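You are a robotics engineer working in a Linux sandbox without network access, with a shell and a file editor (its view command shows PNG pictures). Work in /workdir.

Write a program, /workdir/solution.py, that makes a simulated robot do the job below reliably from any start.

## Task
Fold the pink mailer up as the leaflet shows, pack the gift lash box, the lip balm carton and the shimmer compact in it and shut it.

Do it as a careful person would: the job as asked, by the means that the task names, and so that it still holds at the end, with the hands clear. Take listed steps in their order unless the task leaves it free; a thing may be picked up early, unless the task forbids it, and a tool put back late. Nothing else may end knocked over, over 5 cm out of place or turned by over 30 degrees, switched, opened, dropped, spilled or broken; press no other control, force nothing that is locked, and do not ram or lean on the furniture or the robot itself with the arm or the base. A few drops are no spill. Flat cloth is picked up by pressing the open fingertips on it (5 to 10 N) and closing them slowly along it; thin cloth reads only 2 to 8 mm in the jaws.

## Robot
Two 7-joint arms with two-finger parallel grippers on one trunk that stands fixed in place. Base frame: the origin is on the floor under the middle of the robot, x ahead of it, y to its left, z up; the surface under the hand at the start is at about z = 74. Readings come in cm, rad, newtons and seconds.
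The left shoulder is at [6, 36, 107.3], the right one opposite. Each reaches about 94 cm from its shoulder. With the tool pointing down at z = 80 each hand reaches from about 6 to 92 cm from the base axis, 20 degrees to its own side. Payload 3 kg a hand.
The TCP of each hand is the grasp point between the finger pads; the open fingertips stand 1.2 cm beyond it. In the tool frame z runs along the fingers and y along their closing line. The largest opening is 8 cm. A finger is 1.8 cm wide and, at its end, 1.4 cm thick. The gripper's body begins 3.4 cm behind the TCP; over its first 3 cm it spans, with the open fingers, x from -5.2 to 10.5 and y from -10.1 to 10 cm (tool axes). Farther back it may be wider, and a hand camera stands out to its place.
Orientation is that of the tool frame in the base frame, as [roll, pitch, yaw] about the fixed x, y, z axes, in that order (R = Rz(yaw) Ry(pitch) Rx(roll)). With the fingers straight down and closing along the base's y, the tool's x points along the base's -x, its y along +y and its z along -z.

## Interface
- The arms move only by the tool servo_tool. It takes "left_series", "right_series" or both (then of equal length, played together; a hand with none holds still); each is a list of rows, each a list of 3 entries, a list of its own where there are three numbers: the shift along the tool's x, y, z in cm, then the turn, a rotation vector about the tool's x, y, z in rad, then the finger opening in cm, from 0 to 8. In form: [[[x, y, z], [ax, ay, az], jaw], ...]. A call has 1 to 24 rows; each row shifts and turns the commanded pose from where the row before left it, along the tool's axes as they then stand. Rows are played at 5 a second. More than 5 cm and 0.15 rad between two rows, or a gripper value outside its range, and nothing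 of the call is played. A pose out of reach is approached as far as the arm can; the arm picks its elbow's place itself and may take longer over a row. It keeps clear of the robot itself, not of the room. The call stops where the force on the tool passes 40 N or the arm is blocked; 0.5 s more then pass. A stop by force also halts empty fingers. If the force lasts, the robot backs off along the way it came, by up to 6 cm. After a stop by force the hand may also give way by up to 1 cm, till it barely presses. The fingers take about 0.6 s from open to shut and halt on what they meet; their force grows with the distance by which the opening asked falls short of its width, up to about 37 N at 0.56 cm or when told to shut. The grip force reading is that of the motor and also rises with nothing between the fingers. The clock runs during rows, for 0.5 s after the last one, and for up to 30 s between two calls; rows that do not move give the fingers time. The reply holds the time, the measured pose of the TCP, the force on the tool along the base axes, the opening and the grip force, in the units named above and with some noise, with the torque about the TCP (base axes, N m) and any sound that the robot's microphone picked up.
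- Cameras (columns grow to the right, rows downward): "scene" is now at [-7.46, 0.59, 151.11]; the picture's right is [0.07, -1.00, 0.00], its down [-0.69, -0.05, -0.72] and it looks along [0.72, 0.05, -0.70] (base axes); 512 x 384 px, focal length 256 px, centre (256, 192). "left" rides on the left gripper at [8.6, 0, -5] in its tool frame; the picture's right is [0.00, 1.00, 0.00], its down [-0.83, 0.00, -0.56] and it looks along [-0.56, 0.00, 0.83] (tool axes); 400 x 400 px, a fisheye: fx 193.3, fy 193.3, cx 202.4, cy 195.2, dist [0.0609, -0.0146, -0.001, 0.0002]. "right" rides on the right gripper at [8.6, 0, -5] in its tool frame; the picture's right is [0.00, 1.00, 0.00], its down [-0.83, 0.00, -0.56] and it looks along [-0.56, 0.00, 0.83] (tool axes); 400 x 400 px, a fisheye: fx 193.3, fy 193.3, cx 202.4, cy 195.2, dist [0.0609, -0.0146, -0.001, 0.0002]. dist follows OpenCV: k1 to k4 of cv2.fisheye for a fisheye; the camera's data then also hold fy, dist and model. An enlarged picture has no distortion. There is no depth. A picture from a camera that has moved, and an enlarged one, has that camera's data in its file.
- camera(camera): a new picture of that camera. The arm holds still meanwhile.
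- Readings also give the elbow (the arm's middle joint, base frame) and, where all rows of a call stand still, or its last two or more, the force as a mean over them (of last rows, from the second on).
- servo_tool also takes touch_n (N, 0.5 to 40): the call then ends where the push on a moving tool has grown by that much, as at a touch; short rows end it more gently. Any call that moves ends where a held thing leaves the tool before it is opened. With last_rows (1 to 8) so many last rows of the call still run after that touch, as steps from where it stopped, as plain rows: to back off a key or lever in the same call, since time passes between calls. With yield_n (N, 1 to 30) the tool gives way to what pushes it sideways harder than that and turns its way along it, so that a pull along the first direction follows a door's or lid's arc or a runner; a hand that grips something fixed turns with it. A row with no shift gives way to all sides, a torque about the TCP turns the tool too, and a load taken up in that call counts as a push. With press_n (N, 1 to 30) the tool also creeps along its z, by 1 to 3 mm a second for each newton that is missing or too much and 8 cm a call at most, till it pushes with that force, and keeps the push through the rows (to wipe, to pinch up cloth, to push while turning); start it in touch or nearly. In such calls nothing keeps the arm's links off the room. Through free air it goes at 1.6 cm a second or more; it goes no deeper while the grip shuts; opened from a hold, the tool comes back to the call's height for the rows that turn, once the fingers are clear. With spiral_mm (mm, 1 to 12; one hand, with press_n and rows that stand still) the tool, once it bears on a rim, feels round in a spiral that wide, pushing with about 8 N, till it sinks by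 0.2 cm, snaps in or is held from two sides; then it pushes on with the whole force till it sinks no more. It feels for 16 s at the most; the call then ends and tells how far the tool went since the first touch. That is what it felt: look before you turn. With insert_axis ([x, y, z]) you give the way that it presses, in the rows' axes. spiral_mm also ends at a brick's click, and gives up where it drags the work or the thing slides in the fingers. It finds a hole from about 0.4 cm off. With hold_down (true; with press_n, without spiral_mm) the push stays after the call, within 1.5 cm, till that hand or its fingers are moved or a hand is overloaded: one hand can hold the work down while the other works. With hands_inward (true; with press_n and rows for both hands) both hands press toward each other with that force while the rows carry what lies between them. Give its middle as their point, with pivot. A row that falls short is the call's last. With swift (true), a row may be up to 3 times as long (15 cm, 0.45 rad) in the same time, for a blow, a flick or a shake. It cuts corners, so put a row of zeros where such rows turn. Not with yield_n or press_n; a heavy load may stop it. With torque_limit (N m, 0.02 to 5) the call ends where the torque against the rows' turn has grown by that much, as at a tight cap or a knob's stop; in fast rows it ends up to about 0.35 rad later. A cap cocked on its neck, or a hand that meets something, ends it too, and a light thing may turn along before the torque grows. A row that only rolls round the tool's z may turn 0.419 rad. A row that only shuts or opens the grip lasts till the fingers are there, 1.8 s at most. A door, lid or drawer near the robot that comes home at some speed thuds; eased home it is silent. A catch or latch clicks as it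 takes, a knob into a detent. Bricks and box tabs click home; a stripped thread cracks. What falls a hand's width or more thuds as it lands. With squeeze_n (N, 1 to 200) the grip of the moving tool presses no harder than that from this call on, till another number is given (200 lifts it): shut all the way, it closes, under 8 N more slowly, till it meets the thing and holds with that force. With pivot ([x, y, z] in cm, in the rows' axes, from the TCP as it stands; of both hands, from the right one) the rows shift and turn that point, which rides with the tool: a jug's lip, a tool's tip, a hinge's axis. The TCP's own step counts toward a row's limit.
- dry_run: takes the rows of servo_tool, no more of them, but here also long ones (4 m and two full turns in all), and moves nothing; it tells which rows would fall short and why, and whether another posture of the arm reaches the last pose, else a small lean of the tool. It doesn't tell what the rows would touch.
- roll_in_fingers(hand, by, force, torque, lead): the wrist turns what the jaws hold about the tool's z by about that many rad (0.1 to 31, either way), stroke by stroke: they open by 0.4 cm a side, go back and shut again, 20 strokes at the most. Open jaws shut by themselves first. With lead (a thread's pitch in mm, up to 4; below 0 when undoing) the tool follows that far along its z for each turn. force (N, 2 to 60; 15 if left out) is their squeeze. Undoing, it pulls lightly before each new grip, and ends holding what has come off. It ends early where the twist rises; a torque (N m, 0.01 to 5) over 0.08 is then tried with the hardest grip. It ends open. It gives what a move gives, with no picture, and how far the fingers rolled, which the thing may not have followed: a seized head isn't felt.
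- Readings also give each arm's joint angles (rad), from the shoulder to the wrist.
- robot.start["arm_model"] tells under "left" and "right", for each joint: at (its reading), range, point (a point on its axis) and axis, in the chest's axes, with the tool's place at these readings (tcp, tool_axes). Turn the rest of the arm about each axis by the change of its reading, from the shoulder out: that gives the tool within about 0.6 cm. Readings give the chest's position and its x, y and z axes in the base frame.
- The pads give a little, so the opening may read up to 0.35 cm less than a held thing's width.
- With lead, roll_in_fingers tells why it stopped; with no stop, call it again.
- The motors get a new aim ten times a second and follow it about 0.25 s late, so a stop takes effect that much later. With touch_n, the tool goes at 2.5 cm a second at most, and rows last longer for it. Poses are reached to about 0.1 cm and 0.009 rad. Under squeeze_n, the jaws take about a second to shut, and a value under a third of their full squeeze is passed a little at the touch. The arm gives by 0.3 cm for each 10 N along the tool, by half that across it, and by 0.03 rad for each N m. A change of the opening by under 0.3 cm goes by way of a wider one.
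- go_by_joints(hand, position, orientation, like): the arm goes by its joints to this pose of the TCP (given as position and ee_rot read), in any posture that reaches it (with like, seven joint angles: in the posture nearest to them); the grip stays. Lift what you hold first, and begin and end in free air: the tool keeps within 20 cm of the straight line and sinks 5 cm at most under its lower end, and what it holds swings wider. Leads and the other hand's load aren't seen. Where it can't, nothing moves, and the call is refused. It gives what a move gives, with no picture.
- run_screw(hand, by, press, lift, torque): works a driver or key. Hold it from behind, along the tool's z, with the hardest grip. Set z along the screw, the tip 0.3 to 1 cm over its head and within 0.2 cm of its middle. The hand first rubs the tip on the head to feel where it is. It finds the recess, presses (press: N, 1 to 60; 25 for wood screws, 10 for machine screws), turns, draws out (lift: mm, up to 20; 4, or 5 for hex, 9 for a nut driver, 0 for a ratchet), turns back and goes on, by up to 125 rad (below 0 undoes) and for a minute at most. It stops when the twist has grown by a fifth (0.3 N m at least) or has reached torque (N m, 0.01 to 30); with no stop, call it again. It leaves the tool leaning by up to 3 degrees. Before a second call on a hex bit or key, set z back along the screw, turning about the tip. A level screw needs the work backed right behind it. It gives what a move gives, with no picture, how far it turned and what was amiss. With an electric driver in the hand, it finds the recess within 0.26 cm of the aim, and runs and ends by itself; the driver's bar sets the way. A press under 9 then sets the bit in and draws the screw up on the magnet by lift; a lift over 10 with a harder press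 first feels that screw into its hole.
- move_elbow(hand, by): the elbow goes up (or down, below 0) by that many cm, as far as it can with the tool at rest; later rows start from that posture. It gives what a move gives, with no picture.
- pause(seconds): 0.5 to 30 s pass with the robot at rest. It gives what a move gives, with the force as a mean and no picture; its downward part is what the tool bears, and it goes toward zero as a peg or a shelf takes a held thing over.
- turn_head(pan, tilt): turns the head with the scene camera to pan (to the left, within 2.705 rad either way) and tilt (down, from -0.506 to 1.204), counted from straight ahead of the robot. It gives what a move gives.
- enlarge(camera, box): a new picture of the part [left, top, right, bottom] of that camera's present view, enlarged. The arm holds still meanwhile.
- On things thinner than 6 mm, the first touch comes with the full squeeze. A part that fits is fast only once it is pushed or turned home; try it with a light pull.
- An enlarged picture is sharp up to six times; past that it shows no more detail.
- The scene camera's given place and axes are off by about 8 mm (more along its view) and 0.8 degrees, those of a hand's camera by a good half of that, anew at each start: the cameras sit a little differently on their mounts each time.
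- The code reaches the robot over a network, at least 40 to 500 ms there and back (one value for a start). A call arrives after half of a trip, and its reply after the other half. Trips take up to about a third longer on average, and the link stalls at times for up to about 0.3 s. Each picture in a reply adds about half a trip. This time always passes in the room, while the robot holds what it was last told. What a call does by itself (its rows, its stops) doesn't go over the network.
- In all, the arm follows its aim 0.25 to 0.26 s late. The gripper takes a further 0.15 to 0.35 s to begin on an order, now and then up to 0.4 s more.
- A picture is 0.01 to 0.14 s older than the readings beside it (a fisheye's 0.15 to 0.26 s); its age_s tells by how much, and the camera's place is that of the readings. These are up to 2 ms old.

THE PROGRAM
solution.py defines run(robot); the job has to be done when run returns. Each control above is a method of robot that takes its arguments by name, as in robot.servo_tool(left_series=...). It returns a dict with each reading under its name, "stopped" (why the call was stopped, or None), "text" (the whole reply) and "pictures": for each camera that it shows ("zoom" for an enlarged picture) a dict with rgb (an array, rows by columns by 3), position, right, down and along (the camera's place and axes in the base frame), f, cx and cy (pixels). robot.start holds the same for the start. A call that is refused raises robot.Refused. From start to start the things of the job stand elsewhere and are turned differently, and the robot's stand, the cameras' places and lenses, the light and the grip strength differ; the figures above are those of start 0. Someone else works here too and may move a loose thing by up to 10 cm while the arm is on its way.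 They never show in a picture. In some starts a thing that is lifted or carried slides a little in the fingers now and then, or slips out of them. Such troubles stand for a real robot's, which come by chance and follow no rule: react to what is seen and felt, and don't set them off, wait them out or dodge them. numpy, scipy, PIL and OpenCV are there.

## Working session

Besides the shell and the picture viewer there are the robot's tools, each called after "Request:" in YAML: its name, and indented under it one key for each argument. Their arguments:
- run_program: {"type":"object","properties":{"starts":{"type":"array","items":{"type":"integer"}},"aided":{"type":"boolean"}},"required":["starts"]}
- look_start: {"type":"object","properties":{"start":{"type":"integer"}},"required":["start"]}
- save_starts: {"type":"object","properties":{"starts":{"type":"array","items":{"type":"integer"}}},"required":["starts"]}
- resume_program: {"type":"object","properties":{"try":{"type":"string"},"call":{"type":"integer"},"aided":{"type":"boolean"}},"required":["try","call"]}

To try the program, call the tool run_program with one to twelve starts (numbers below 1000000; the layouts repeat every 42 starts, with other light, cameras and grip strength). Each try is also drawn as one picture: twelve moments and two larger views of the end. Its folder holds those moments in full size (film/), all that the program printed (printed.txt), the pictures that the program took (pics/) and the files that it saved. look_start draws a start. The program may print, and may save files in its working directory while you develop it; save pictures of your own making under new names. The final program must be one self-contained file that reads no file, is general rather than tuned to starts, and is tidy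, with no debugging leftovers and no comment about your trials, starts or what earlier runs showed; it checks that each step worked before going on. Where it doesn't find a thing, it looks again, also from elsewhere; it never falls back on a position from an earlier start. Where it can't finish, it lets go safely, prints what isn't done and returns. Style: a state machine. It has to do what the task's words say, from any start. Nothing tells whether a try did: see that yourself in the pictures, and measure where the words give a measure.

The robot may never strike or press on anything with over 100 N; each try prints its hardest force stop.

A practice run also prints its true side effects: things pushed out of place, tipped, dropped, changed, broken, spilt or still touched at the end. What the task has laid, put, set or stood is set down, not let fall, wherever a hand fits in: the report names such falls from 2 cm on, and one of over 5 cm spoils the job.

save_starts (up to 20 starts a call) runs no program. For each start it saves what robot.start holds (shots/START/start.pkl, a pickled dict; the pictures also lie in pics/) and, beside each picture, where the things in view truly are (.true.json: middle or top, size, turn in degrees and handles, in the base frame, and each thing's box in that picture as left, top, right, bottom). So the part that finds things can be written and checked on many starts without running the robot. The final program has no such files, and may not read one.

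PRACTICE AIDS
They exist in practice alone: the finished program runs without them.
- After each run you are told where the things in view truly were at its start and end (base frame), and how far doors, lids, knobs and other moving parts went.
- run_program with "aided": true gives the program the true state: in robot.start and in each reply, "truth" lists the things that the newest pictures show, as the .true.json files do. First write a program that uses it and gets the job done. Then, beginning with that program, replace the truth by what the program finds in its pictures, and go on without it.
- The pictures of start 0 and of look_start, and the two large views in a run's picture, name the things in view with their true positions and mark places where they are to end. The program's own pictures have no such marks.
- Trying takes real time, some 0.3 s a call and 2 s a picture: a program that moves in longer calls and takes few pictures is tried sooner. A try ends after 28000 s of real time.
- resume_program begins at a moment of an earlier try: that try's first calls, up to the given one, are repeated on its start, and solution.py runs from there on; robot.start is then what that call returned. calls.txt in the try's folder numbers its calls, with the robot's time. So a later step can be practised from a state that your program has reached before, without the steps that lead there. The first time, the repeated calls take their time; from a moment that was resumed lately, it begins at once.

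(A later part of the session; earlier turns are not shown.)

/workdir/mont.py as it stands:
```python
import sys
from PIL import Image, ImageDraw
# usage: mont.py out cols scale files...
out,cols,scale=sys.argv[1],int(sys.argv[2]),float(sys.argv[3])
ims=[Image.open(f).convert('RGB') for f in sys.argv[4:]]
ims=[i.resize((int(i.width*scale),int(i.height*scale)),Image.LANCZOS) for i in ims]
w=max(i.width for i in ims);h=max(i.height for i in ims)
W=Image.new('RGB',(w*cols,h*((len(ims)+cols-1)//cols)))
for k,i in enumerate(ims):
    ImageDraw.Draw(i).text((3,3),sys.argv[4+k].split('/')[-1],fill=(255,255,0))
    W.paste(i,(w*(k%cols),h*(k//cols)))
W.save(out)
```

```bash
cd /workdir && cat src/d_arms.py src/f_plan.py src/c_table.py
```

```text
# ---------------------------------------------------------------- the arms

class Pose:
    """A hand's grasp point, tool axes and opening."""

    BODY = np.array([(0, y, -6.8, 3.6) for y in (-7.5, -3.7, 0, 3.7, 7.5)] + [(0, 0, z, 5.3) for z in (-14, -21, -28)]
                    + [(-3.6, 0, z, 2.1) for z in (-6.3, -9, -11.5)] + [(5.5, 0, -5.2, 2), (8.8, 0, -5, 2.2)])

    def __init__(self, position, axes, jaw):
        self.position, self.axes, self.jaw = np.asarray(position, float), axes, float(jaw)

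    @classmethod
    def by_tip(cls, point, axes, jaw=0.0, x=0.0, y=0.0):
        """The pose that has the point (x, y) of the fingertips' plane at this place."""
        return cls(point - axes @ vec(x, y, 1.2), axes, jaw)

    @classmethod
    def from_parts(cls, parts, jaw):
        return cls(parts[:3], turn_by(parts[3:6]) @ turn(UP, parts[6]) @ FINGERS_DOWN, jaw)

    def parts(self, side):
        """Place, lean and heading; the heading is counted so that the last joint stays in its range."""
        axis = np.cross(self.axes[:, 2], UP)
        lean = unit(axis) * np.degrees(np.arctan2(np.linalg.norm(axis), -self.axes[2, 2]))
        level = turn_by(-lean) @ self.axes @ FINGERS_DOWN
        middle = bearing(side, self.wrist()) + side * ramp(np.linalg.norm(lean), (40, 55), (30, 0))
        return np.r_[self.position, lean, middle + wrap(np.degrees(np.arctan2(level[1, 0], level[0, 0])) - middle)]

    def tip(self, x=0.0, y=0.0):
        return self.position + self.axes @ vec(x, y, 1.2)

    def wrist(self):
        return self.position - 20.7 * self.axes[:, 2]

    def stretch(self, side):
        return np.linalg.norm(self.wrist() - SHOULDER[side])

    def shifted(self, offset):
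        return Pose(self.position + offset, self.axes, self.jaw)

    def raised(self, height):
        return self.shifted(height * UP)

    def backed(self, distance):
        return self.shifted(-distance * self.axes[:, 2])

    def opened(self, jaw):
        return Pose(self.position, self.axes, jaw)

    def turned(self, point, axis, angle):
        rotation = turn(axis, angle)
        return Pose(point + rotation @ (self.position - point), rotation @ self.axes, self.jaw)

    def carried(self, start, end):
        """The pose that is to the second frame what this one is to the first."""
        return Pose(end.to_base(start.to_local(self.position)), end.axes @ start.axes.T @ self.axes, self.jaw)

    def balls(self):
        """The hand's shape, as centres and radii."""
        fingers = [(0, way * (self.jaw / 2 + out), z, radius)
                   for way in (-1, 1) for out, z, radius in ((0.7, 0.2, 1.1), (1.3, -2, 1.6))]
        balls = np.vstack([self.BODY, fingers])
        return np.c_[balls[:, :3] @ self.axes.T + self.position, balls[:, 3]]


class Arms:
    """Both arms, moved through poses; keeps the newest readings and the pose that each hand was last sent to."""

    def __init__(self, robot):
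        self.robot, self.readings, self.clicks = robot, robot.start, 0
        self.aims = {side: self.pose(side).opened(min(8, self.width(side))) for side in HAND}

    def call(self, control, **arguments):
        reply = getattr(self.robot, control)(**arguments)
        if 'left_position' in reply:
            self.readings = reply
        self.clicks += sum(line.count('click') for line in reply['text'].splitlines() if line.startswith('heard'))
        return reply

    def read(self, side, name):
        return np.array(self.readings[f'{HAND[side]}_{name}'], float)

    def pose(self, side):
        return Pose(self.read(side, 'position'), Rotation.from_euler('xyz', self.read(side, 'ee_rot')).as_matrix(),
                    self.width(side))

    def width(self, side):
        return float(self.read(side, 'width'))

    def force(self, side):
        return self.read(side, 'contact_force')

    def balls(self):
        """The shape of both hands and forearms."""
        forearms = [np.linspace([*self.pose(side).backed(28).position, 7], [*self.read(side, 'elbow'), 8], 6)
                    for side in HAND]
        return np.vstack(forearms + [self.pose(side).balls() for side in HAND])

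    def wait(self, seconds):
        self.call('pause', seconds=seconds)

    def go(self, side, *poses, **options):
        self.move({side: poses}, **options)

    def grip(self, side, jaw, **options):
        self.go(side, self.aims[side].opened(jaw), **options)

    def move(self, paths, step=3.0, **options):
        """Takes the hands through their poses, in time with each other."""
        series, last = {side: [] for side in paths}, self.aims
        for poses in zip(*paths.values()):
            goals = dict(zip(paths, poses))
            ends = {side: (last[side].parts(side), goals[side].parts(side)) for side in paths}
            size = max(max(np.linalg.norm(end[:3] - start[:3]) / step, np.linalg.norm(end[3:] - start[3:]) / 6.3)
                       for start, end in ends.values())
            for side, (start, end) in ends.items():
                series[side] += [Pose.from_parts(parts, goals[side].jaw)
                                 for parts in np.linspace(start, end, max(1, int(np.ceil(size - 1e-6))) + 1)[1:]]
            last = goals
        while any(series.values()):
            done = self.play({side: poses[:24] for side, poses in series.items()}, options)
            series = {side: poses[done:] for side, poses in series.items()}
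        for side in paths:
            if self.adrift(side, 0.35):
                self.play({side: [self.aims[side]] * 2}, {})
            miss = np.linalg.norm(self.pose(side).position - last[side].position)
            if self.adrift(side, 0.35):
                self.aims[side] = self.pose(side).opened(last[side].jaw)
            if miss > 2.5:
                raise Trouble(f'the {HAND[side]} hand fell {miss:.0f} cm short')

    def adrift(self, side, distance):
        """Whether the hand is this far from its aim though nothing pushes it."""
        return (np.linalg.norm(self.pose(side).position - self.aims[side].position) > distance
                and np.linalg.norm(self.force(side)) < 2.8)

    def play(self, series, options):
        """Sends one call's rows; gives the number of them that ran."""
        rows = {f'{HAND[side]}_series': [
            [((end.position - start.position) @ start.axes).tolist(),
             Rotation.from_matrix(start.axes.T @ end.axes).as_rotvec().tolist(), end.jaw]
            for start, end in zip([self.aims[side], *poses], poses)] for side, poses in series.items()}
        stopped = self.call('servo_tool', **rows, **options)['stopped']
        wanted = self.aims | {side: poses[-1] for side, poses in series.items()}
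        self.aims = {side: self.pose(side).opened(aim.jaw) if stopped else aim for side, aim in wanted.items()}
        if not stopped:
            return 24
        if 'left the tool' not in stopped:
            raise Stopped(stopped)
        for side in HAND.keys() - series.keys():
            self.go(side, wanted[side])
        row = re.search(r'row (\d+)', stopped)
        return min(max(1, int(row[1]) - 1), 24) if row else 24

    def feel(self, side, pose, step=0.15):
        """Goes slowly to the pose, or only as far as the first touch."""
        with contextlib.suppress(Stopped):
            self.go(side, pose, step=step, touch_n=5)

    def bear(self, side, push, pull=0.0, twist=None):
        """Adjusts a hand that rests on something till it presses down this hard, and pulls and twists it as asked."""
        outward = turn(UP, bearing(side, self.aims[side].position))[:, 0]
        for _ in range(6):
            excess = self.force(side) - push * UP + pull
            spin = 0 if twist is None else np.clip(self.read(side, 'ft_torque')[2] + twist, -0.4, 0.4)
            if abs(excess[2]) < 3 and np.hypot(*excess[:2]) < (4 if twist is None else 1.8) and abs(spin) < 0.1:
                return
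            change = np.clip(excess / (40, 40, 22), -0.6, 0.5)
            aim = self.aims[side].shifted(change + 0.3 * change[2] * outward)
            self.go(side, aim.turned(aim.tip(), UP, 2 * spin), step=0.25)
        if self.force(side)[2] < push / 2:
            raise Trouble(f'the {HAND[side]} hand finds nothing to press on')

    def rest_on(self, side, pose, push):
        """Lowers the fingertips onto the card at this pose and presses."""
        self.go(side, pose.raised(0.8))
        self.go(side, pose.raised(-0.3), step=0.25)
        self.bear(side, push)

    def lift_off(self, side):
        """Takes the load off a hand that presses on something, without dragging that along, and raises it a little."""
        unloaded = self.pose(side).opened(self.aims[side].jaw)
        self.go(side, unloaded, unloaded.raised(0.7), step=0.4)

    def set_elbow(self, side, swing=0):
        """Gives an upright hand's arm its plain posture, or one with the elbow swung outward."""
        aim = self.aims[side]
        facing = side * np.radians(bearing(side, aim.position))
        like = (vec(facing, 0.1, 0, 2.4, 0, 0.65, facing - side * np.radians(aim.parts(side)[6]))
                + swing / 50 * vec(1.3, -0.95, -1.35, 0.25, -1.05, 0.4, 0.72))
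        if abs(self.read(side, 'joint angles') - like)[[0, 2, 4]].max() > 0.27:
            self.call('go_by_joints', hand=HAND[side], position=aim.position.tolist(), like=like.tolist(),
                      orientation=Rotation.from_matrix(aim.axes).as_euler('xyz').tolist())

# ---------------------------------------------------------------- finding room on the table

STRETCH = 75.5
HAND_ROOM = 13.5


def crowding(corners, frame, gifts):
    """By how much these corners of the frame are too close to the gifts for a hand to pick them up."""
    return max([HAND_ROOM - np.linalg.norm(corners - frame.to_local(gift.origin), axis=1).min() for gift in gifts] + [0])


class Footprint:
    """The room that the mailer and the hands at work on it take up, wherever on the table it is put."""

    CELL, HALF = 0.5, 80

    def __init__(self, frame, outlines, poses, table):
        self.obstacles, self.gaps = table.obstacles(), {}
        self.wrists = [(side, frame.to_local(pose.wrist())) for side, pose in poses]
        balls = np.vstack([pose.balls() for _, pose in poses])
        for height in self.obstacles:
            taken, top = np.zeros([round(2 * self.HALF / self.CELL)] * 2, np.uint8), TABLE + height + 0.5
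            for outline in outlines:
                if outline[:, 2].min() < top:
                    cv2.fillConvexPoly(taken, self.cells(frame.to_local(outline)), 1)
            for ball in balls[balls[:, 2] - balls[:, 3] < top]:
                radius = np.sqrt(ball[3] ** 2 - max(ball[2] - top, 0) ** 2)
                cv2.circle(taken, self.cells(frame.to_local(ball[:3])).tolist(), round(radius / self.CELL), 1, -1)
            outside, inside = (cv2.distanceTransform(area, cv2.DIST_L2, 3) for area in (1 - taken, taken))
            self.gaps[height] = self.CELL * (outside - inside) + (0.9 if height < TALL else 0)

    def cells(self, points):
        return np.int32(np.clip(points[..., :2] + self.HALF, 0, 2 * self.HALF - 1) / self.CELL + 0.5)

    def clearance(self, frame):
        cells = {height: self.cells(frame.to_local(points)) for height, points in self.obstacles.items()}
        return min(self.gaps[height][at[:, 1], at[:, 0]].min(initial=50) for height, at in cells.items())

    def stretch(self, frame):
        return max(np.linalg.norm(frame.to_base(wrist) - SHOULDER[side]) for side, wrist in self.wrists)

    def strain(self, frame):
        """Zero where the work has room and is within reach, and the larger the less that is so."""
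        return max(2.5 - self.clearance(frame), 0) ** 2 + max(self.stretch(frame) - STRETCH, 0) ** 2


def choose_place(mailer, poses, wish, table, gifts=()):
    """Where the mailer should stand, square to the robot and near the wished place, for work with these poses."""
    footprint, corners = Footprint(mailer.frame, mailer.outlines(), poses, table), mailer.standing()

    def cost(frame):
        return (2 * (footprint.strain(frame) + crowding(corners, frame, gifts) ** 2)
                + 5 * max(table.edge + 9 - frame.x, 0) ** 2
                + 0.1 * (frame.x - wish[0]) ** 2 + 0.02 * (frame.y - wish[1]) ** 2 + 0.06 * wrap(frame.yaw + 90) ** 2)

    best = min((Frame(x, y, yaw) for x in range(40, 62) for y in range(8, 44) for yaw in (-98, -90, -82)), key=cost)
    return mailer.frame if cost(mailer.frame) < cost(best) + 1.2 else best


def plan_route(mailer, side, grasp, goal, table):
    """Frames through which one hand drags the mailer to its goal, round whatever stands on the table."""
    start = mailer.frame
    footprint = Footprint(start, mailer.outlines(), [(side, grasp)], table)

    def route(via, spacing):
        return [first.toward(second, part) for first, second in ((start, via), (via, goal))
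                for part in np.linspace(0, 1, int(first.gap(second, 20) / spacing) + 2)[1:]]

    def cost(via):
        frames = route(via, 4.0)
        return 0.05 * (start.gap(via) + via.gap(goal)) + np.max(
            [footprint.strain(frame) + max(table.edge + 7.5 - frame.x, 0) ** 2 for frame in frames]) + sum(
            max(1 - footprint.clearance(frame), 0) for frame in frames)

    middle = start.toward(goal, 0.5)
    vias = [Frame(middle.x + x, middle.y + y, start.toward(goal, part).yaw)
            for x in range(-12, 13, 4) for y in range(-12, 13, 4) for part in (0, 0.5, 1)]
    return route(min(vias, key=cost), 2.0)


def choose_x(frame, work, wish, table):
    """Where along the front wall, with no finger in its notch, there is most room for the poses work(x)."""
    return min((-6, -4.4, 0, 4.4, 6),
               key=lambda x: Footprint(frame, [], work(x), table).strain(frame) + 0.02 * (x - wish) ** 2)


def front_wall_work(frame, side, x):
    return [(side, at_edge(frame, x, 1, 7, 0)), (side, at_edge(frame, x, -1, 6, 0.6, 6, -5, 16)),
            (side, at_edge(frame, x, -1, 0, 4.85)), (-side, on_floor(frame, -side, -0.4 * x))]


def back_wall_work(frame):
    return [(-1, under_wing(frame, 18, 1.2, 45)), (-1, under_wing(frame, 13, 1.2, 45)), (-1, behind_wing(frame, 32)),
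            (-1, behind_wing(frame, 150)), (1, round_front(frame, 1, 3, 58)), (1, amid_floor(frame)),
            (1, on_right_flap(frame)), (1, on_back(frame, 158))]


def ear_work(frame, side):
    return [(-side, round_front(frame, -side, -6 * side, HELD))] + [(side, pose) for pose in (
        [on_front_ear(frame, side, angle) for angle in (-14, 30, 72, 158)]
        + [behind_back_ear(frame, side, 80, angle) for angle in (-60, -30, 0, 38, 72)]
        + [behind_back_ear(frame, side, 90, -60).shifted(frame.along(6 * side, 0, 3)), on_back_ear(frame, side, 90, 149)])]


def side_work(frame, side):
    return [(-side, round_front(frame, -side, -6 * side, HELD)), (side, under_flap(frame, side, 26.5, 1.6)),
            (side, under_flap(frame, side, 21.8, 1.6)), (side, round_ridge(frame, side, 1, 2))] + [
        (side, on_flap(frame, side, angle, 8)) for angle in (14, 25, 40)]


def lid_work(frame):
    return [(1, over_slot(frame, -5, 2.2)), (1, round_front(frame, 1, 5, HELD)), (1, on_ridge(frame, -0.5)),
            (1, round_wing(frame, 1, 0, 19, 3, 4)), (-1, on_tuck(frame, -4, 30, 0, 0))]

# ---------------------------------------------------------------- the gifts and the table

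BOARD = 0.6
TALL = 27.0


class Gift:
    """One of the things to pack: its colour, its outline (x across the jaws) and its place in the mailer."""

    HEIGHT = 1.6

    def __init__(self, name, colour, width, length, slot):
        self.name, self.colour, self.width, self.slot, self.round = name, colour, width, slot, length is None
        outline = ([(width / 2 * cos(a), width / 2 * sin(a)) for a in range(0, 360, 15)] if self.round
                   else rectangle(-width / 2, width / 2, -length / 2, length / 2))
        self.corners = np.array([(x, y, z) for x, y in outline for z in (0, self.HEIGHT)])
        self.area = cv2.contourArea(np.float32(outline))

    def mask(self, view):
        low, high, vivid = self.colour
        hue, saturation, value = cv2.split(cv2.cvtColor(cv2.GaussianBlur(view.rgb, (0, 0), 0.8), cv2.COLOR_RGB2HSV))
        return np.float32((hue > low) & (hue < high) & (saturation > vivid) & (value > 28))

    def find(self, view, centre, half, base=TABLE + BOARD):
        """The frame of the gift, which lies about at this height; None if it is not seen."""
        step = 0.1 if max(half) < 20 else 0.25
        mask, places = view.from_above(self.mask(view), centre, half, base + self.HEIGHT, step)
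        mask = cv2.morphologyEx(np.uint8(mask > 0.5), cv2.MORPH_OPEN, np.ones((round(0.2 / step) | 1,) * 2))
        mask = cv2.morphologyEx(mask, cv2.MORPH_CLOSE, np.ones((round(1.5 / step) | 1,) * 2))
        eye, found = view.pose()[0], []
        for contour in cv2.findContours(mask, cv2.RETR_EXTERNAL, cv2.CHAIN_APPROX_SIMPLE)[0]:
            hull = cv2.convexHull(contour)
            if 0.45 < cv2.contourArea(hull) * step ** 2 / self.area < 2.6:
                line = cv2.polylines(np.zeros_like(mask), [hull], True, 1)
                rim = places[line > 0, :2][::max(1, int(line.sum()) // 120)]
                found += [self.fit(rim, eye, base, yaw) for yaw in ((0,) if self.round else (0, 45, 90, 135))]
        frame, miss = min(found, key=lambda fit: fit[1], default=(None, np.inf))
        return frame if miss < 0.45 else None

    def fit(self, rim, eye, base, yaw):
        def misses(values):
            corners = Frame(*values).to_base(self.corners) + (base - TABLE) * UP
            shadow = eye + (corners - eye) * (base + self.HEIGHT - eye[2]) / (corners[:, 2:] - eye[2])
            hull = shadow[cv2.convexHull(np.float32(shadow[:, :2]), returnPoints=False)[:, 0], :2]
            normals = unit((np.roll(hull, -1, axis=0) - hull)[:, ::-1] * (1, -1))
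            return ((rim[:, None] - hull) * normals).sum(2).max(1) + 0.04

        result = least_squares(misses, [*rim.mean(0), yaw], loss='soft_l1', f_scale=0.1, x_scale=(1, 1, 15),
                               max_nfev=25)
        return Frame(*result.x), np.abs(result.fun).mean()

    def lies_in(self, frame, view):
        """Whether the view shows the gift inside the mailer."""
        mask, places = view.from_above(self.mask(view), frame.origin[:2], (12, 12), TABLE + CARD + self.HEIGHT, 0.2)
        inside = (abs(frame.to_local(places)[..., :2]) < (9.5, 6.5)).all(-1)
        return mask[inside].sum() * 0.2 ** 2 > 0.25 * self.area


GIFTS = [Gift('gift lash box', (245, 305, 0.3), 4.5, 8.5, -5.1),
         Gift('lip balm carton', (150, 200, 0.3), 4.5, 6.0, 5.1),
         Gift('shimmer compact', (24, 60, 0.42), 5.0, None, 0.0)]


class Table:
    """The table's front edge and what stands on it: the gifts, the low board under them and the tall leaflet."""

    def __init__(self, view, gift_view, mailer):
        rgb, places = view.from_above(view.rgb, (64, 8), (44, 54), TABLE, 0.5)
        red, green, blue = cv2.split(cv2.GaussianBlur(rgb, (0, 0), 1.0))
        local = mailer.frame.to_local(places.reshape(-1, 3))
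        blank = np.any([panel.covers(local, 0.8) for panel in PANELS.values()], axis=0).reshape(red.shape)
        tint = np.hypot(red - green, green - blue) / (green + 10)
        level = np.median(green[(tint < 0.04) & ~blank])
        bare = (tint < 0.055) & (green > 0.55 * level)
        top = (bare | blank)[:, abs(places[0, :, 1] - 15) < 40].mean(1) > 0.6
        self.edge = places[np.convolve(top, np.ones(8), 'valid').argmax(), 0, 0]
        self.gifts = {}
        self.find_gifts(gift_view, GIFTS)
        taken = np.uint8(~bare & ~blank & (places[..., 0] > self.edge + 1.5))
        points = places[cv2.morphologyEx(taken, cv2.MORPH_OPEN, np.ones((3, 3))) > 0][::3]
        points = points[view.shows(view.project(points)) & ~view.behind_arms(points)]
        low = (points[:, 1] < -30) | (points[:, 0] < 68)
        for frame in self.gifts.values():
            low |= np.linalg.norm(points - frame.origin, axis=1) < 12
        self.low, self.tall = points[low], points[~low]

    def find_gifts(self, view, gifts):
        """Notes where the view shows these gifts; gives those that it does show."""
        depth = (98 - self.edge) / 2
        found = {gift: gift.find(view, (self.edge + depth, -5), (depth, 56)) for gift in gifts}
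        self.gifts.update({gift: frame for gift, frame in found.items() if frame})
        return [gift for gift in gifts if found[gift]]

    def obstacles(self):
        """For each height, the places that are taken up to it."""
        spots = [frame.to_base(np.linspace(first, second, 5)) for gift, frame in self.gifts.items()
                 for first, second in itertools.combinations(gift.corners[::6 if gift.round else 2], 2)]
        return {BOARD: self.low, BOARD + Gift.HEIGHT: np.vstack(spots or [self.low[:0]]), TALL: self.tall}
```

```bash
cd /workdir && ls runs/059_start13 runs/059_start13/film; ls runs/059_start13/pics | tail -14; tail -12 runs/059_start13/calls.txt | cut -c1-200; for s in 0 5 6 8 14 15 19; do echo "--- $s"; grep -E "Could not|^!|TROUBLE|text:|lies|packed|Not done|HALT" runs/059_start$s/printed.txt | cut -c1-200; done
```

```text
runs/059_start13:
calls.txt
film
film.png
joints.txt
look01.pkl
look02.pkl
look03.pkl
look04.pkl
look05.pkl
look06.pkl
look07.pkl
look08.pkl
look09.pkl
look10.pkl
look11.pkl
look12.pkl
look13.pkl
look14.pkl
look15.pkl
look16.pkl
look17.pkl
look18.pkl
look19.pkl
look20.pkl
pics
printed.txt
solution.py
state164.pkl
state198.pkl
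state21.pkl
state236.pkl
state294.pkl
state340.pkl
state61.pkl
state96.pkl

runs/059_start13/film:
00_0s.png
01_18s.png
02_58s.png
03_90s.png
04_120s.png
05_171s.png
06_217s.png
07_306s.png
08_383s.png
09_475s.png
10_656s.png
11_697s.png
398_zoom.json
398_zoom.png
399_zoom.json
399_zoom.png
403_right.json
403_right.png
405_right.json
405_right.png
408_zoom.json
408_zoom.png
409_right.json
409_right.png
410_left.json
410_left.png
351 687.0 s enlarge
352 687.1 s enlarge
353 691.3 s servo_tool
354 692.8 s servo_tool
355 692.9 s camera
356 694.3 s servo_tool
357 694.4 s camera
358 695.6 s servo_tool
359 697.0 s servo_tool
360 697.0 s enlarge
361 697.2 s camera
362 697.3 s camera
--- 0
! #2 survey:1258 r e[ 0.   -0.17  0.43] 0d F[-0.  0.  0.] w7.99/0 q[-0.1 -0.6 -0.3  2.7 -0.2  1.  -0.3]
! #18 survey:1269 r e[-0.27 -0.33 -0.38] 0d F[-0.  0. -1.] w7.99/0 q[-0.5 -0.6  0.   2.7  0.   1.  -0.5]
! #27 fold_front:1287 r e[0.41 0.4  0.57] 0d F[-0.  1.  0.] w1.94/0 q[ 0.4  0.9  0.4  1.4 -0.4  0.9 -0.6]
! #131 step_aside:1166 l e[ 0.48 -0.15 -0.02] 0d F[-0.  1.  0.] w7.98/0 q[-0.6 -0.6  0.1  2.7  0.1  1.  -0.5]
   lies [-5.22  0.02  1.1 ] -90.0
   lies [5.17 0.32 1.1 ] -91.0
   lies [-0.12  0.14  1.1 ] 93.0
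The mailer is packed and shut.
--- 5
   lies [-5.33 -0.16  1.1 ] 91.0
   lies [ 5.32 -0.09  1.1 ] 91.0
   lies [-0.02  0.08  1.1 ] 81.0
The mailer is packed and shut.
--- 6
   lies [-5.21  0.21  1.1 ] 90.0
   lies [5.3  0.01 1.1 ] 90.0
   lies [ 0.09 -0.31  1.1 ] 75.0
The mailer is packed and shut.
--- 8
   lies [-5.26 -0.05  1.1 ] 90.0
   lies [5.16 0.17 1.1 ] 89.0
   lies [-0.05 -0.11  1.1 ] 55.0
The mailer is packed and shut.
--- 14
! #24 fold_front:1287 r e[0.51 0.18 0.13] 0d F[ 1.  0. -0.] w1.96/0 q[ 0.4  0.4  0.2  2.3 -0.2  0.4  0.3]
! #68 let_go:1201 r e[-0.23  0.12  0.39] 0d F[ 0. -0.  0.] w5.95/0 q[ 1.5  0.8 -0.5  1.9 -0.7  0.3  0.3]
   lies [-5.3  -0.09  1.1 ] 89.0
Could not pack the lip balm carton: the lip balm carton is not in the fingers.
   lies [5.24 0.63 1.1 ] 90.0
   lies [-0.05  0.19  1.1 ] -8.0
The mailer is packed and shut.
--- 15
! #43 lift_front:1319 r e[-0.43 -0.23 -0.14] 0d F[-4. -2. -0.] w1.98/0 q[ 0.7  0.6  0.2  2.1 -0.4  0.5  1.2]
! #68 withdraw:1162 l e[-0.39 -0.18 -0.14] 0d F[ 0.  0. -0.] w7.98/0 q[-0.1 -0.2 -0.2  2.8 -0.1  0.6 -0.8]
! #164 let_go:1203 r e[-0.16 -0.05 -0.48] 0d F[ 0.  0. -0.] w2.98/0 q[ 0.5  0.4  0.4  2.1 -0.3  0.6 -0.4]
   lies [-5.23 -0.15  1.1 ] 90.0
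   lies [ 5.27 -0.01  1.1 ] 90.0
! #315 step_aside:1166 r e[-0.1  -0.62 -0.18] 0d F[ 0. -0.  1.] w7.98/0 q[-0.1 -0.6 -0.3  2.7 -0.2  1.  -0.3]
   lies [-0.04  0.21  1.1 ] 4.0
The mailer is packed and shut.
--- 19
! #201 press:1526 r e[0.24 0.19 1.71] 1d F[-1. -5. 33.] w0.94/13 q[ 1.2  0.8 -0.4  1.7  0.5  0.7  0.6]
! #239 press:1526 l e[ 0.29 -0.06  1.34] 1d F[-5.  1. 34.] w1.25/10 q[ 0.3  0.4 -0.   2.5  0.   0.2  0.2]
! #242 press:1526 l e[0.31 0.05 1.6 ] 1d F[-4.  5. 38.] w1.01/12 q[ 0.3  0.4 -0.   2.5  0.   0.2  0.2]
   lies [-5.16 -0.08  1.1 ] 89.0
   lies [ 5.32 -0.32  1.1 ] 91.0
   lies [0.03 0.16 1.1 ] 82.0
The mailer is packed and shut.
```

```bash
cd /workdir && cat src/e_poses.py
```

```text
# ---------------------------------------------------------------- where the hands go

HELD = 88
RIDGE = 6.56


def leaning(frame, camera, right=0.0, back=0.0):
    """Tool axes with the camera's side turned this way in the frame and the wrist leaning right and back."""
    return turn_by(frame.along(-back, right, 0)) @ turn(UP, frame.yaw + camera + 180) @ FINGERS_DOWN


def from_side(frame, side, lean, forward=0.0):
    """Tool axes with the fingers pointing in from one side, the camera on top and the wrist swung forward."""
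    return turn(UP, -side * forward) @ leaning(frame, 90 + 90 * side, right=side * lean)


def against(point, normal, axes, jaw=0.0, finger=None):
    """Fingertips pushing along the normal on the card through this point; only one, if a direction names it."""
    local = normal @ axes
    corner = vec(0.87 * np.clip(8 * local[0], -1, 1), (1.4 if finger is None else 0.7) * np.clip(3 * local[1], -1, 1), 0)
    across = 0 if finger is None else np.sign(axes[:, 1] @ finger) * (jaw / 2 + 0.7)
    return Pose.by_tip(point - normal * (CARD / 2 + local @ corner), axes, jaw, y=across)


def aside(side):
    return Pose(vec(38, -51 * side, 103), FINGERS_DOWN, 8)


def lookout(frame, side):
    """Beside the mailer and clear of it, with the hand's camera on it."""
    square = Frame(frame.x, frame.y, -90)
    return Pose.by_tip(square.point(25 * side, -5, 16), leaning(square, 30 * side - 90), 8)


def on_floor(frame, side, x):
    """This hand holding the floor down, its wrist leaning toward the lid and toward its own side."""
    swing = -side * np.clip(60 + side * wrap(frame.yaw + 90), 0, 40)
    return Pose.by_tip(frame.point(x, 3 - abs(swing) / 50, CARD + 0.5), leaning(frame.moved(0, 0, swing), 90, back=35), 8)


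def at_edge(frame, x, finger, out, up, roll=0.0, swing=0.0, pry=0.0):
    """Open jaws at the front wall's edge, one finger's corner this far out from the crease and up from the table."""
    axes = turn(frame.along(1, 0, 0), pry) @ turn(UP, swing) @ leaning(frame, -90, right=-roll)
    return Pose.by_tip(frame.point(x + 2.4 * finger, -6.4 - out, up), axes, 2, -0.87, -2.4 * finger)


def round_front(frame, side, x, angle, jaw=0.0):
    """Jaws round the front wall, which stands at this angle."""
    return Pose.by_tip(frame.point(x, -6.4 - 3.6 * cos(angle), CARD / 2 + 3.6 * sin(angle)),
                       leaning(frame, 90 - 90 * side, back=angle - 90), jaw)


def under_wing(frame, x, z, lean):
    return Pose.by_tip(frame.point(-x, 20.2, z), from_side(frame, -1, lean))


def behind_wing(frame, angle, radius=13.8):
    """The left fingers swinging the lid, and with it the back wall, by the left wing."""
    thickness = 0.87 * abs(cos(angle)) + 1.4 * abs(sin(angle)) + CARD / 2
    tip = frame.point(-11.5, 6.4 + radius * cos(angle) + thickness * sin(angle),
                      CARD / 2 + radius * sin(angle) - thickness * cos(angle))
    return Pose.by_tip(tip, from_side(frame, -1, ramp(angle, (90, 140), (86, 76)),
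                                      -18 * sin(angle) * ramp(angle, (35, 70), (0, 1))))


def amid_floor(frame):
    return Pose.by_tip(frame.point(1, -0.5, 1.2), leaning(frame, -90), 8)


def on_right_flap(frame):
    return Pose.by_tip(frame.point(20.5, 0, CARD + 0.12), leaning(frame, 0, right=8), 8)


def on_back(frame, angle):
    """The right fingertips pressing the back wall over toward the floor."""
    return against(frame.point(3, 6.4 + 5.7 * cos(angle), CARD / 2 + 5.7 * sin(angle)),
                   frame.along(0, -sin(angle), cos(angle)), leaning(frame, 90), 8)


def on_ear(frame, side, end, wall, angle, axes, height, radius, **jaws):
    """Pushing the ear of the front wall (end -1) or the back wall (end +1) inward."""
    up, inward = frame.along(0, end * cos(wall), sin(wall)), frame.along(0, -end * sin(wall), cos(wall))
    outward = frame.along(side, 0, 0)
    point = frame.point(10 * side, 6.4 * end, CARD / 2) + height * up
    return against(point + radius * (outward * cos(angle) + inward * sin(angle)),
                   inward * cos(angle) - outward * sin(angle), axes, **jaws)


def on_front_ear(frame, side, angle):
    return on_ear(frame, side, -1, HELD, angle, from_side(frame, side, 70), 4.4, ramp(angle, (30, 130), (4.2, 3.3)),
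                  jaw=8, finger=frame.along(0, 1, 0))


def behind_back_ear(frame, side, wall, angle):
    """Level fingers that pass under the wing and bring the back ear forward."""
    behind = min(angle, 0)
    return on_ear(frame, side, 1, wall, max(angle, 0), from_side(frame, side, 75), 4.4, 4.6).shifted(
        5.9 * frame.along(side * (cos(behind) - 1), -sin(behind), 0))


def on_back_ear(frame, side, wall, angle):
    axes = leaning(frame, -90, right=side * ramp(angle, (90, 140), (12, 20)), back=-28)
    return on_ear(frame, side, 1, wall, angle, axes, ramp(angle, (90, 130), (4.0, 4.6)),
                  ramp(angle, (30, 110), (4.4, 3.5)), jaw=8, finger=frame.along(-side, 0, 0))


def inner_wall_point(outer, top, radius):
    """Out from the side's crease and up, a point of the inner wall; top is the fold of both creases at the ridge."""
    way = vec(cos(outer + top), sin(outer + top))
    return (vec(0, CARD / 2) + 6.3 * vec(cos(outer), sin(outer)) + 0.68 * vec(cos(outer + top / 2), sin(outer + top / 2))
            + radius * way + CARD / 2 * vec(way[1], -way[0]))


def under_flap(frame, side, x, z):
    return Pose.by_tip(frame.point(side * x, -3.5, z), from_side(frame, side, 55))


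def on_flap(frame, side, outer, top):
    out, up = inner_wall_point(outer, top, 4.0)
    normal = frame.along(-side * sin(outer + top), 0, cos(outer + top))
    return against(frame.point(side * (10.33 + out), -3.5, up) + CARD / 2 * normal, normal,
                   from_side(frame, side, ramp(outer, (12, 35, 70), (55, 72, 78)), ramp(outer, (30, 80), (0, 15))))


def astride(frame, side, outer, top, radius, lean, gap=None):
    """One finger on the inner wall; with a gap, the other one stands that far outside the upright outer wall."""
    out, up = (inner_wall_point(outer, top, radius)
               + vec(sin(outer + top), -cos(outer + top)) * 1.4 * max(0, sin(outer + top + lean)))
    jaw = 5.6 if gap is None else (CARD / 2 + gap - out) / cos(lean)
    return Pose.by_tip(frame.point(side * (10.33 + out), -1, up), leaning(frame, -90, right=side * lean), jaw,
                       y=side * jaw / 2)


def on_outer(frame, side, outer):
    """Wide jaws over a side that is half rolled in, the outer finger bringing the outer wall upright."""
    return Pose.by_tip(frame.point(side * (10.5 + 4.6 * cos(outer)), -1, CARD / 2 + 4.6 * sin(outer)),
                       leaning(frame, -90, right=side * 26), 8, y=-side * 4)


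def round_ridge(frame, side, width, z, jaw=None):
    """Upright jaws round both walls of a side, centred for walls this wide."""
    return Pose.by_tip(frame.point(side * (10.47 - max(width, 0.96) / 2), -1, z), leaning(frame, -90),
                       width if jaw is None else jaw)


def round_gift(gift, frame, z):
    """The right hand's open jaws round a gift, leaning no more than it takes to reach it and least across the jaws."""
    facing, jaw = bearing(1, frame.origin), gift.width + 2.4
    upright = turn(UP, facing if gift.round else facing + wrap(frame.yaw + 90 - facing, 180)) @ FINGERS_DOWN
    pose = min((Pose.by_tip(frame.point(0, 0, BOARD), upright @ turn_by(vec(across, along, 0)), jaw)
                for across in range(-14, 15, 2) for along in range(-24, 25, 3)),
               key=lambda pose: max(pose.stretch(1) - 78.7, 0) + 4 * abs(pose.axes[2, 1]) + abs(pose.axes[2, 0]))
    return pose.raised(z + (jaw / 2 + 1.4) * abs(pose.axes[2, 1]))


def over_slot(frame, x, z):
    return Pose.by_tip(frame.point(x, 0, z), leaning(frame, -90, right=-2.4 * x if abs(x) < 9 else 0))


def lid_point(frame, x, lid, radius):
    """A point of the lid, which leans this far forward from upright."""
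    return frame.point(x, 6.89 - radius * sin(lid), 6.42 + radius * cos(lid))


def round_tuck(frame, lid, angle, jaw, x=5.8):
    fold = turn(frame.along(1, 0, 0), lid + angle)
    return Pose.by_tip(lid_point(frame, 0, lid, 12.46) + fold @ frame.along(x, 0, 3.2), fold @ from_side(frame, 1, 70), jaw)


def on_wing(frame, side, lid, angle):
    return against(lid_point(frame, 9.22 * side, lid, 6) + 3.4 * frame.along(side * cos(angle), -sin(angle), 0),
                   frame.along(-side * sin(angle), -cos(angle), 0), from_side(frame, side, 88))


def round_wing(frame, side, lid, x, ahead, jaw):
    """Level jaws round the lid and its wing, the front finger this far ahead of the lid."""
    return Pose.by_tip(lid_point(frame, side * x, lid, 6) + frame.along(0, jaw / 2 - ahead, 0),
                       from_side(frame, side, 88), jaw)


def on_ridge(frame, z, x=10.05):
    """The right fingers lying on the right side's ridge."""
    return Pose.by_tip(frame.point(x, -0.5, RIDGE + z), from_side(frame, 1, 80), 7, x=-0.87)


def on_tuck(frame, lid, tuck, lean, slack):
    """The left hand's front finger drawing the lid down by its tuck flap."""
    slope = lid + tuck
    tip = (lid_point(frame, 3.5, lid, 12.46) + 2.9 * frame.along(0, -sin(slope), cos(slope)) + frame.along(0, slack, 0)
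           + (CARD / 2 + 1.4 * max(0, cos(slope - lean))) * frame.along(0, cos(slope), sin(slope)))
    return Pose.by_tip(tip, leaning(frame, 180, back=-lean), 4, y=-2)


def on_lid(frame, lid, lean, jaw):
    """The left hand's back finger on top of the lid."""
    tip = lid_point(frame, 3.5, lid, 9.2) + CARD / 2 * frame.along(0, cos(lid), sin(lid))
    return Pose.by_tip(tip, leaning(frame, 180, back=-lean), jaw, y=jaw / 2)
```

```bash
cd /workdir && python3 mont.py /tmp/m.png 3 1.3 runs/059_start13/pics/403_right.png runs/059_start13/pics/405_right.png runs/059_start13/pics/409_right.png runs/059_start13/pics/399_zoom.png runs/059_start13/pics/408_zoom.png runs/059_start13/film/11_697s.png; grep -n "== pack" -A40 runs/059_start14/printed.txt | sed -n 20,75p | cut -c1-200
```

```text
205-. #274 put_in:1610 r e[ 0.05  0.07 -0.15] 0d F[0. 0. 0.] w8.03/0
206-. #276 put_in:1612 r e[ 0.   -0.08  0.02] 0d F[-0.  0. -1.] w8.03/0
207-   lies [-5.3  -0.09  1.1 ] 89.0
208:== pack ['lip balm carton'] #276 t560
209-. #277 pack:1547 l e[ 0.01 -0.07  0.05] 0d F[-0.  0.  0.] w7.99/0
210-. #278 step_aside:1166 r e[0.08 0.08 0.04] 0d F[-1. -0. -1.] w8.03/0
211-L17 #281 t564 pack a0.80 1s (52.2,22.2,-90.5) err[-0.02 -0.02  0.29] LID=0 fr=87 ba=86 |
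212-. #284 pick_up:1577 r e[-0.05 -0.02 -0.1 ] 0d F[-1. -0.  0.] w6.92/0
213-. #285 pick_up:1580 r e[-0.1  -0.03 -0.04] 0d F[-0.  1. -0.] w6.92/0
214-. #287 pick_up:1588 r e[-0.05 -0.06  0.01] 0d F[-1.  0.  0.] w6.92/0
215-. #288 pick_up:1589 r e[-0.01 -0.01 -0.01] 0d F[0. 0. 0.] w6.92/0
216-. #289 pick_up:1590 r e[-0.03 -0.03  0.83] 0d F[-0. -1. -1.] w6.92/0
217-. #290 pick_up:1591 r e[ 0.    0.02 -0.03] 0d F[ 0. -0.  0.] w6.92/0
218-. #291 pick_up:1592 r e[-0.01  0.02 -0.01] 0d F[ 1.  0. -0.] w4.45/16
219-. #292 put_in:1602 r e[0.06 0.05 0.1 ] 0d F[ 0. -1.  0.] w4.45/16
220-L18 #295 t580 put_in a0.80 1s (52.2,22.2,-90.3) err[-0.03 -0.08 -0.02]  |
221-  #296 STOP stopped in row 10 (right hand): the held thing left the tool; the commanded pose is now the measured one
222-. #297 play:734 l e[ 0.06 -0.22  0.11] 0d F[-0.  0.  0.] w7.99/0
223-. #298 put_in:1606 r e[ 0.05 -0.25  0.02] 0d F[0. 1. 0.] w0.01/32
224-Could not pack the lip balm carton: the lip balm carton is not in the fingers.
225-== recover [] #298 t586
226-. #300 free_hands:1242 r e[ 0.03 -0.41  0.02] 0d F[-0.  0.  0.] w2.99/0
227-. #301 free_hands:1244 r e[-0.   -0.07 -0.05] 0d F[ 0. -0. -1.] w2.99/0
228-. #302 step_aside:1166 r e[-0.11 -0.24 -0.2 ] 0d F[-0.  0.  0.] w8.01/0
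229-. #304 free_hands:1242 l e[ 0.05 -0.25  0.09] 0d F[0. 0. 0.] w7.99/0
230-. #305 free_hands:1244 l e[-0.04 -0.31  0.  ] 0d F[ 0. -0.  1.] w7.99/0
231-. #306 step_aside:1166 l e[-0.15 -0.17  0.13] 0d F[-0. -0. -1.] w7.99/0
232-. #308 withdraw:1162 r e[-0.07 -0.05  0.14] 0d F[-2. -0. -0.] w8.01/0
233-. #311 withdraw:1162 l e[-0.31 -0.21  0.12] 0d F[-1. -1.  1.] w7.99/0
234-L19 #314 t616 recover a0.79 1s (52.2,22.2,-90.3) err[-0.05 -0.12 -0.15]  |
235:== pack ['lip balm carton'] #314 t616
236-. #315 pack:1547 l e[ 0.09 -0.03 -0.07] 0d F[-1.  1.  0.] w7.99/0
237-. #316 step_aside:1166 r e[ 0.02 -0.04 -0.2 ] 0d F[1. 0. 0.] w8.01/0
238-L20 #320 t623 pack a0.81 1s (52.2,22.2,-90.5) err[-0.05 -0.01  0.25] LID=0 fr=87 ba=86 |
239-. #324 withdraw:1162 r e[-0.14  0.04  0.01] 0d F[ 1.  0. -0.] w8.01/0
240-. #326 take_front:1177 r e[-0.05  0.01 -0.07] 0d F[-1.  0.  0.] w4.03/0
241-. #327 take_front:1178 r e[-0.04  0.01  0.05] 0d F[-1. -0. -1.] w4.03/0
242-. #328 take_front:1179 r e[-0.04  0.01  0.09] 0d F[-0.  0.  1.] w0.24/44
243-. #330 step_aside:1166 l e[ 0.39  0.08 -0.13] 0d F[-0. -0.  0.] w7.99/0
244-. #331 carry:1214 r e[0.01 0.06 0.09] 0d F[1. 0. 1.] w0.24/44
245-. #332 withdraw:1162 l e[ 0.06 -0.12  0.06] 0d F[-0.  0. -0.] w7.99/0
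246-L21 #335 t644 present a0.69 1s (53.1,23.0,-90.0) err[-0.03 -0.09 -0.06] fr=87 ba=86 LID=0 |
247-. #336 let_go:1201 r e[-0.01  0.04 -0.02] 0d F[-1.  1.  1.] w2.97/0
248-. #337 let_go:1203 r e[ 0.17 -0.1  -0.06] 0d F[ 0.  0. -1.] w2.97/0
249-. #338 withdraw:1162 r e[-0.04 -0.05  0.05] 0d F[ 0. -0. -0.] w8.00/0
250-. #339 step_aside:1166 r e[-0.06  0.06  0.16] 0d F[0. 0. 0.] w8.00/0
251-. #341 pick_up:1577 r e[-0.19  0.18 -0.17] 0d F[-0. -0. -0.] w6.91/0
252-. #342 pick_up:1580 r e[-0.14  0.05 -0.18] 0d F[0. 0. 0.] w6.91/0
253-. #344 pick_up:1588 r e[-0.13  0.07  0.04] 0d F[0. 0. 0.] w6.91/0
254-. #345 pick_up:1589 r e[-0.07 -0.12  0.  ] 0d F[ 0. -0.  1.] w6.91/0
255-. #346 pick_up:1590 r e[-0.02 -0.04  0.24] 0d F[-1. -1.  0.] w6.91/0
256-. #347 pick_up:1591 r e[ 0.01  0.   -0.08] 0d F[ 0. -1. -0.] w6.91/0
257-. #348 pick_up:1592 r e[ 0.02  0.   -0.07] 0d F[-1.  0. -1.] w4.41/16
258-. #349 put_in:1602 r e[ 0.04 -0.01 -0.15] 0d F[-0. -0. -0.] w4.42/21
259-L22 #352 t670 put_in a0.81 1s (53.1,23.0,-90.0) err[-0.03 -0.04  0.15]  |
260-. #353 put_in:1606 r e[-0.04 -0.11  0.17] 0d F[ 0. -0. -1.] w4.42/21
```

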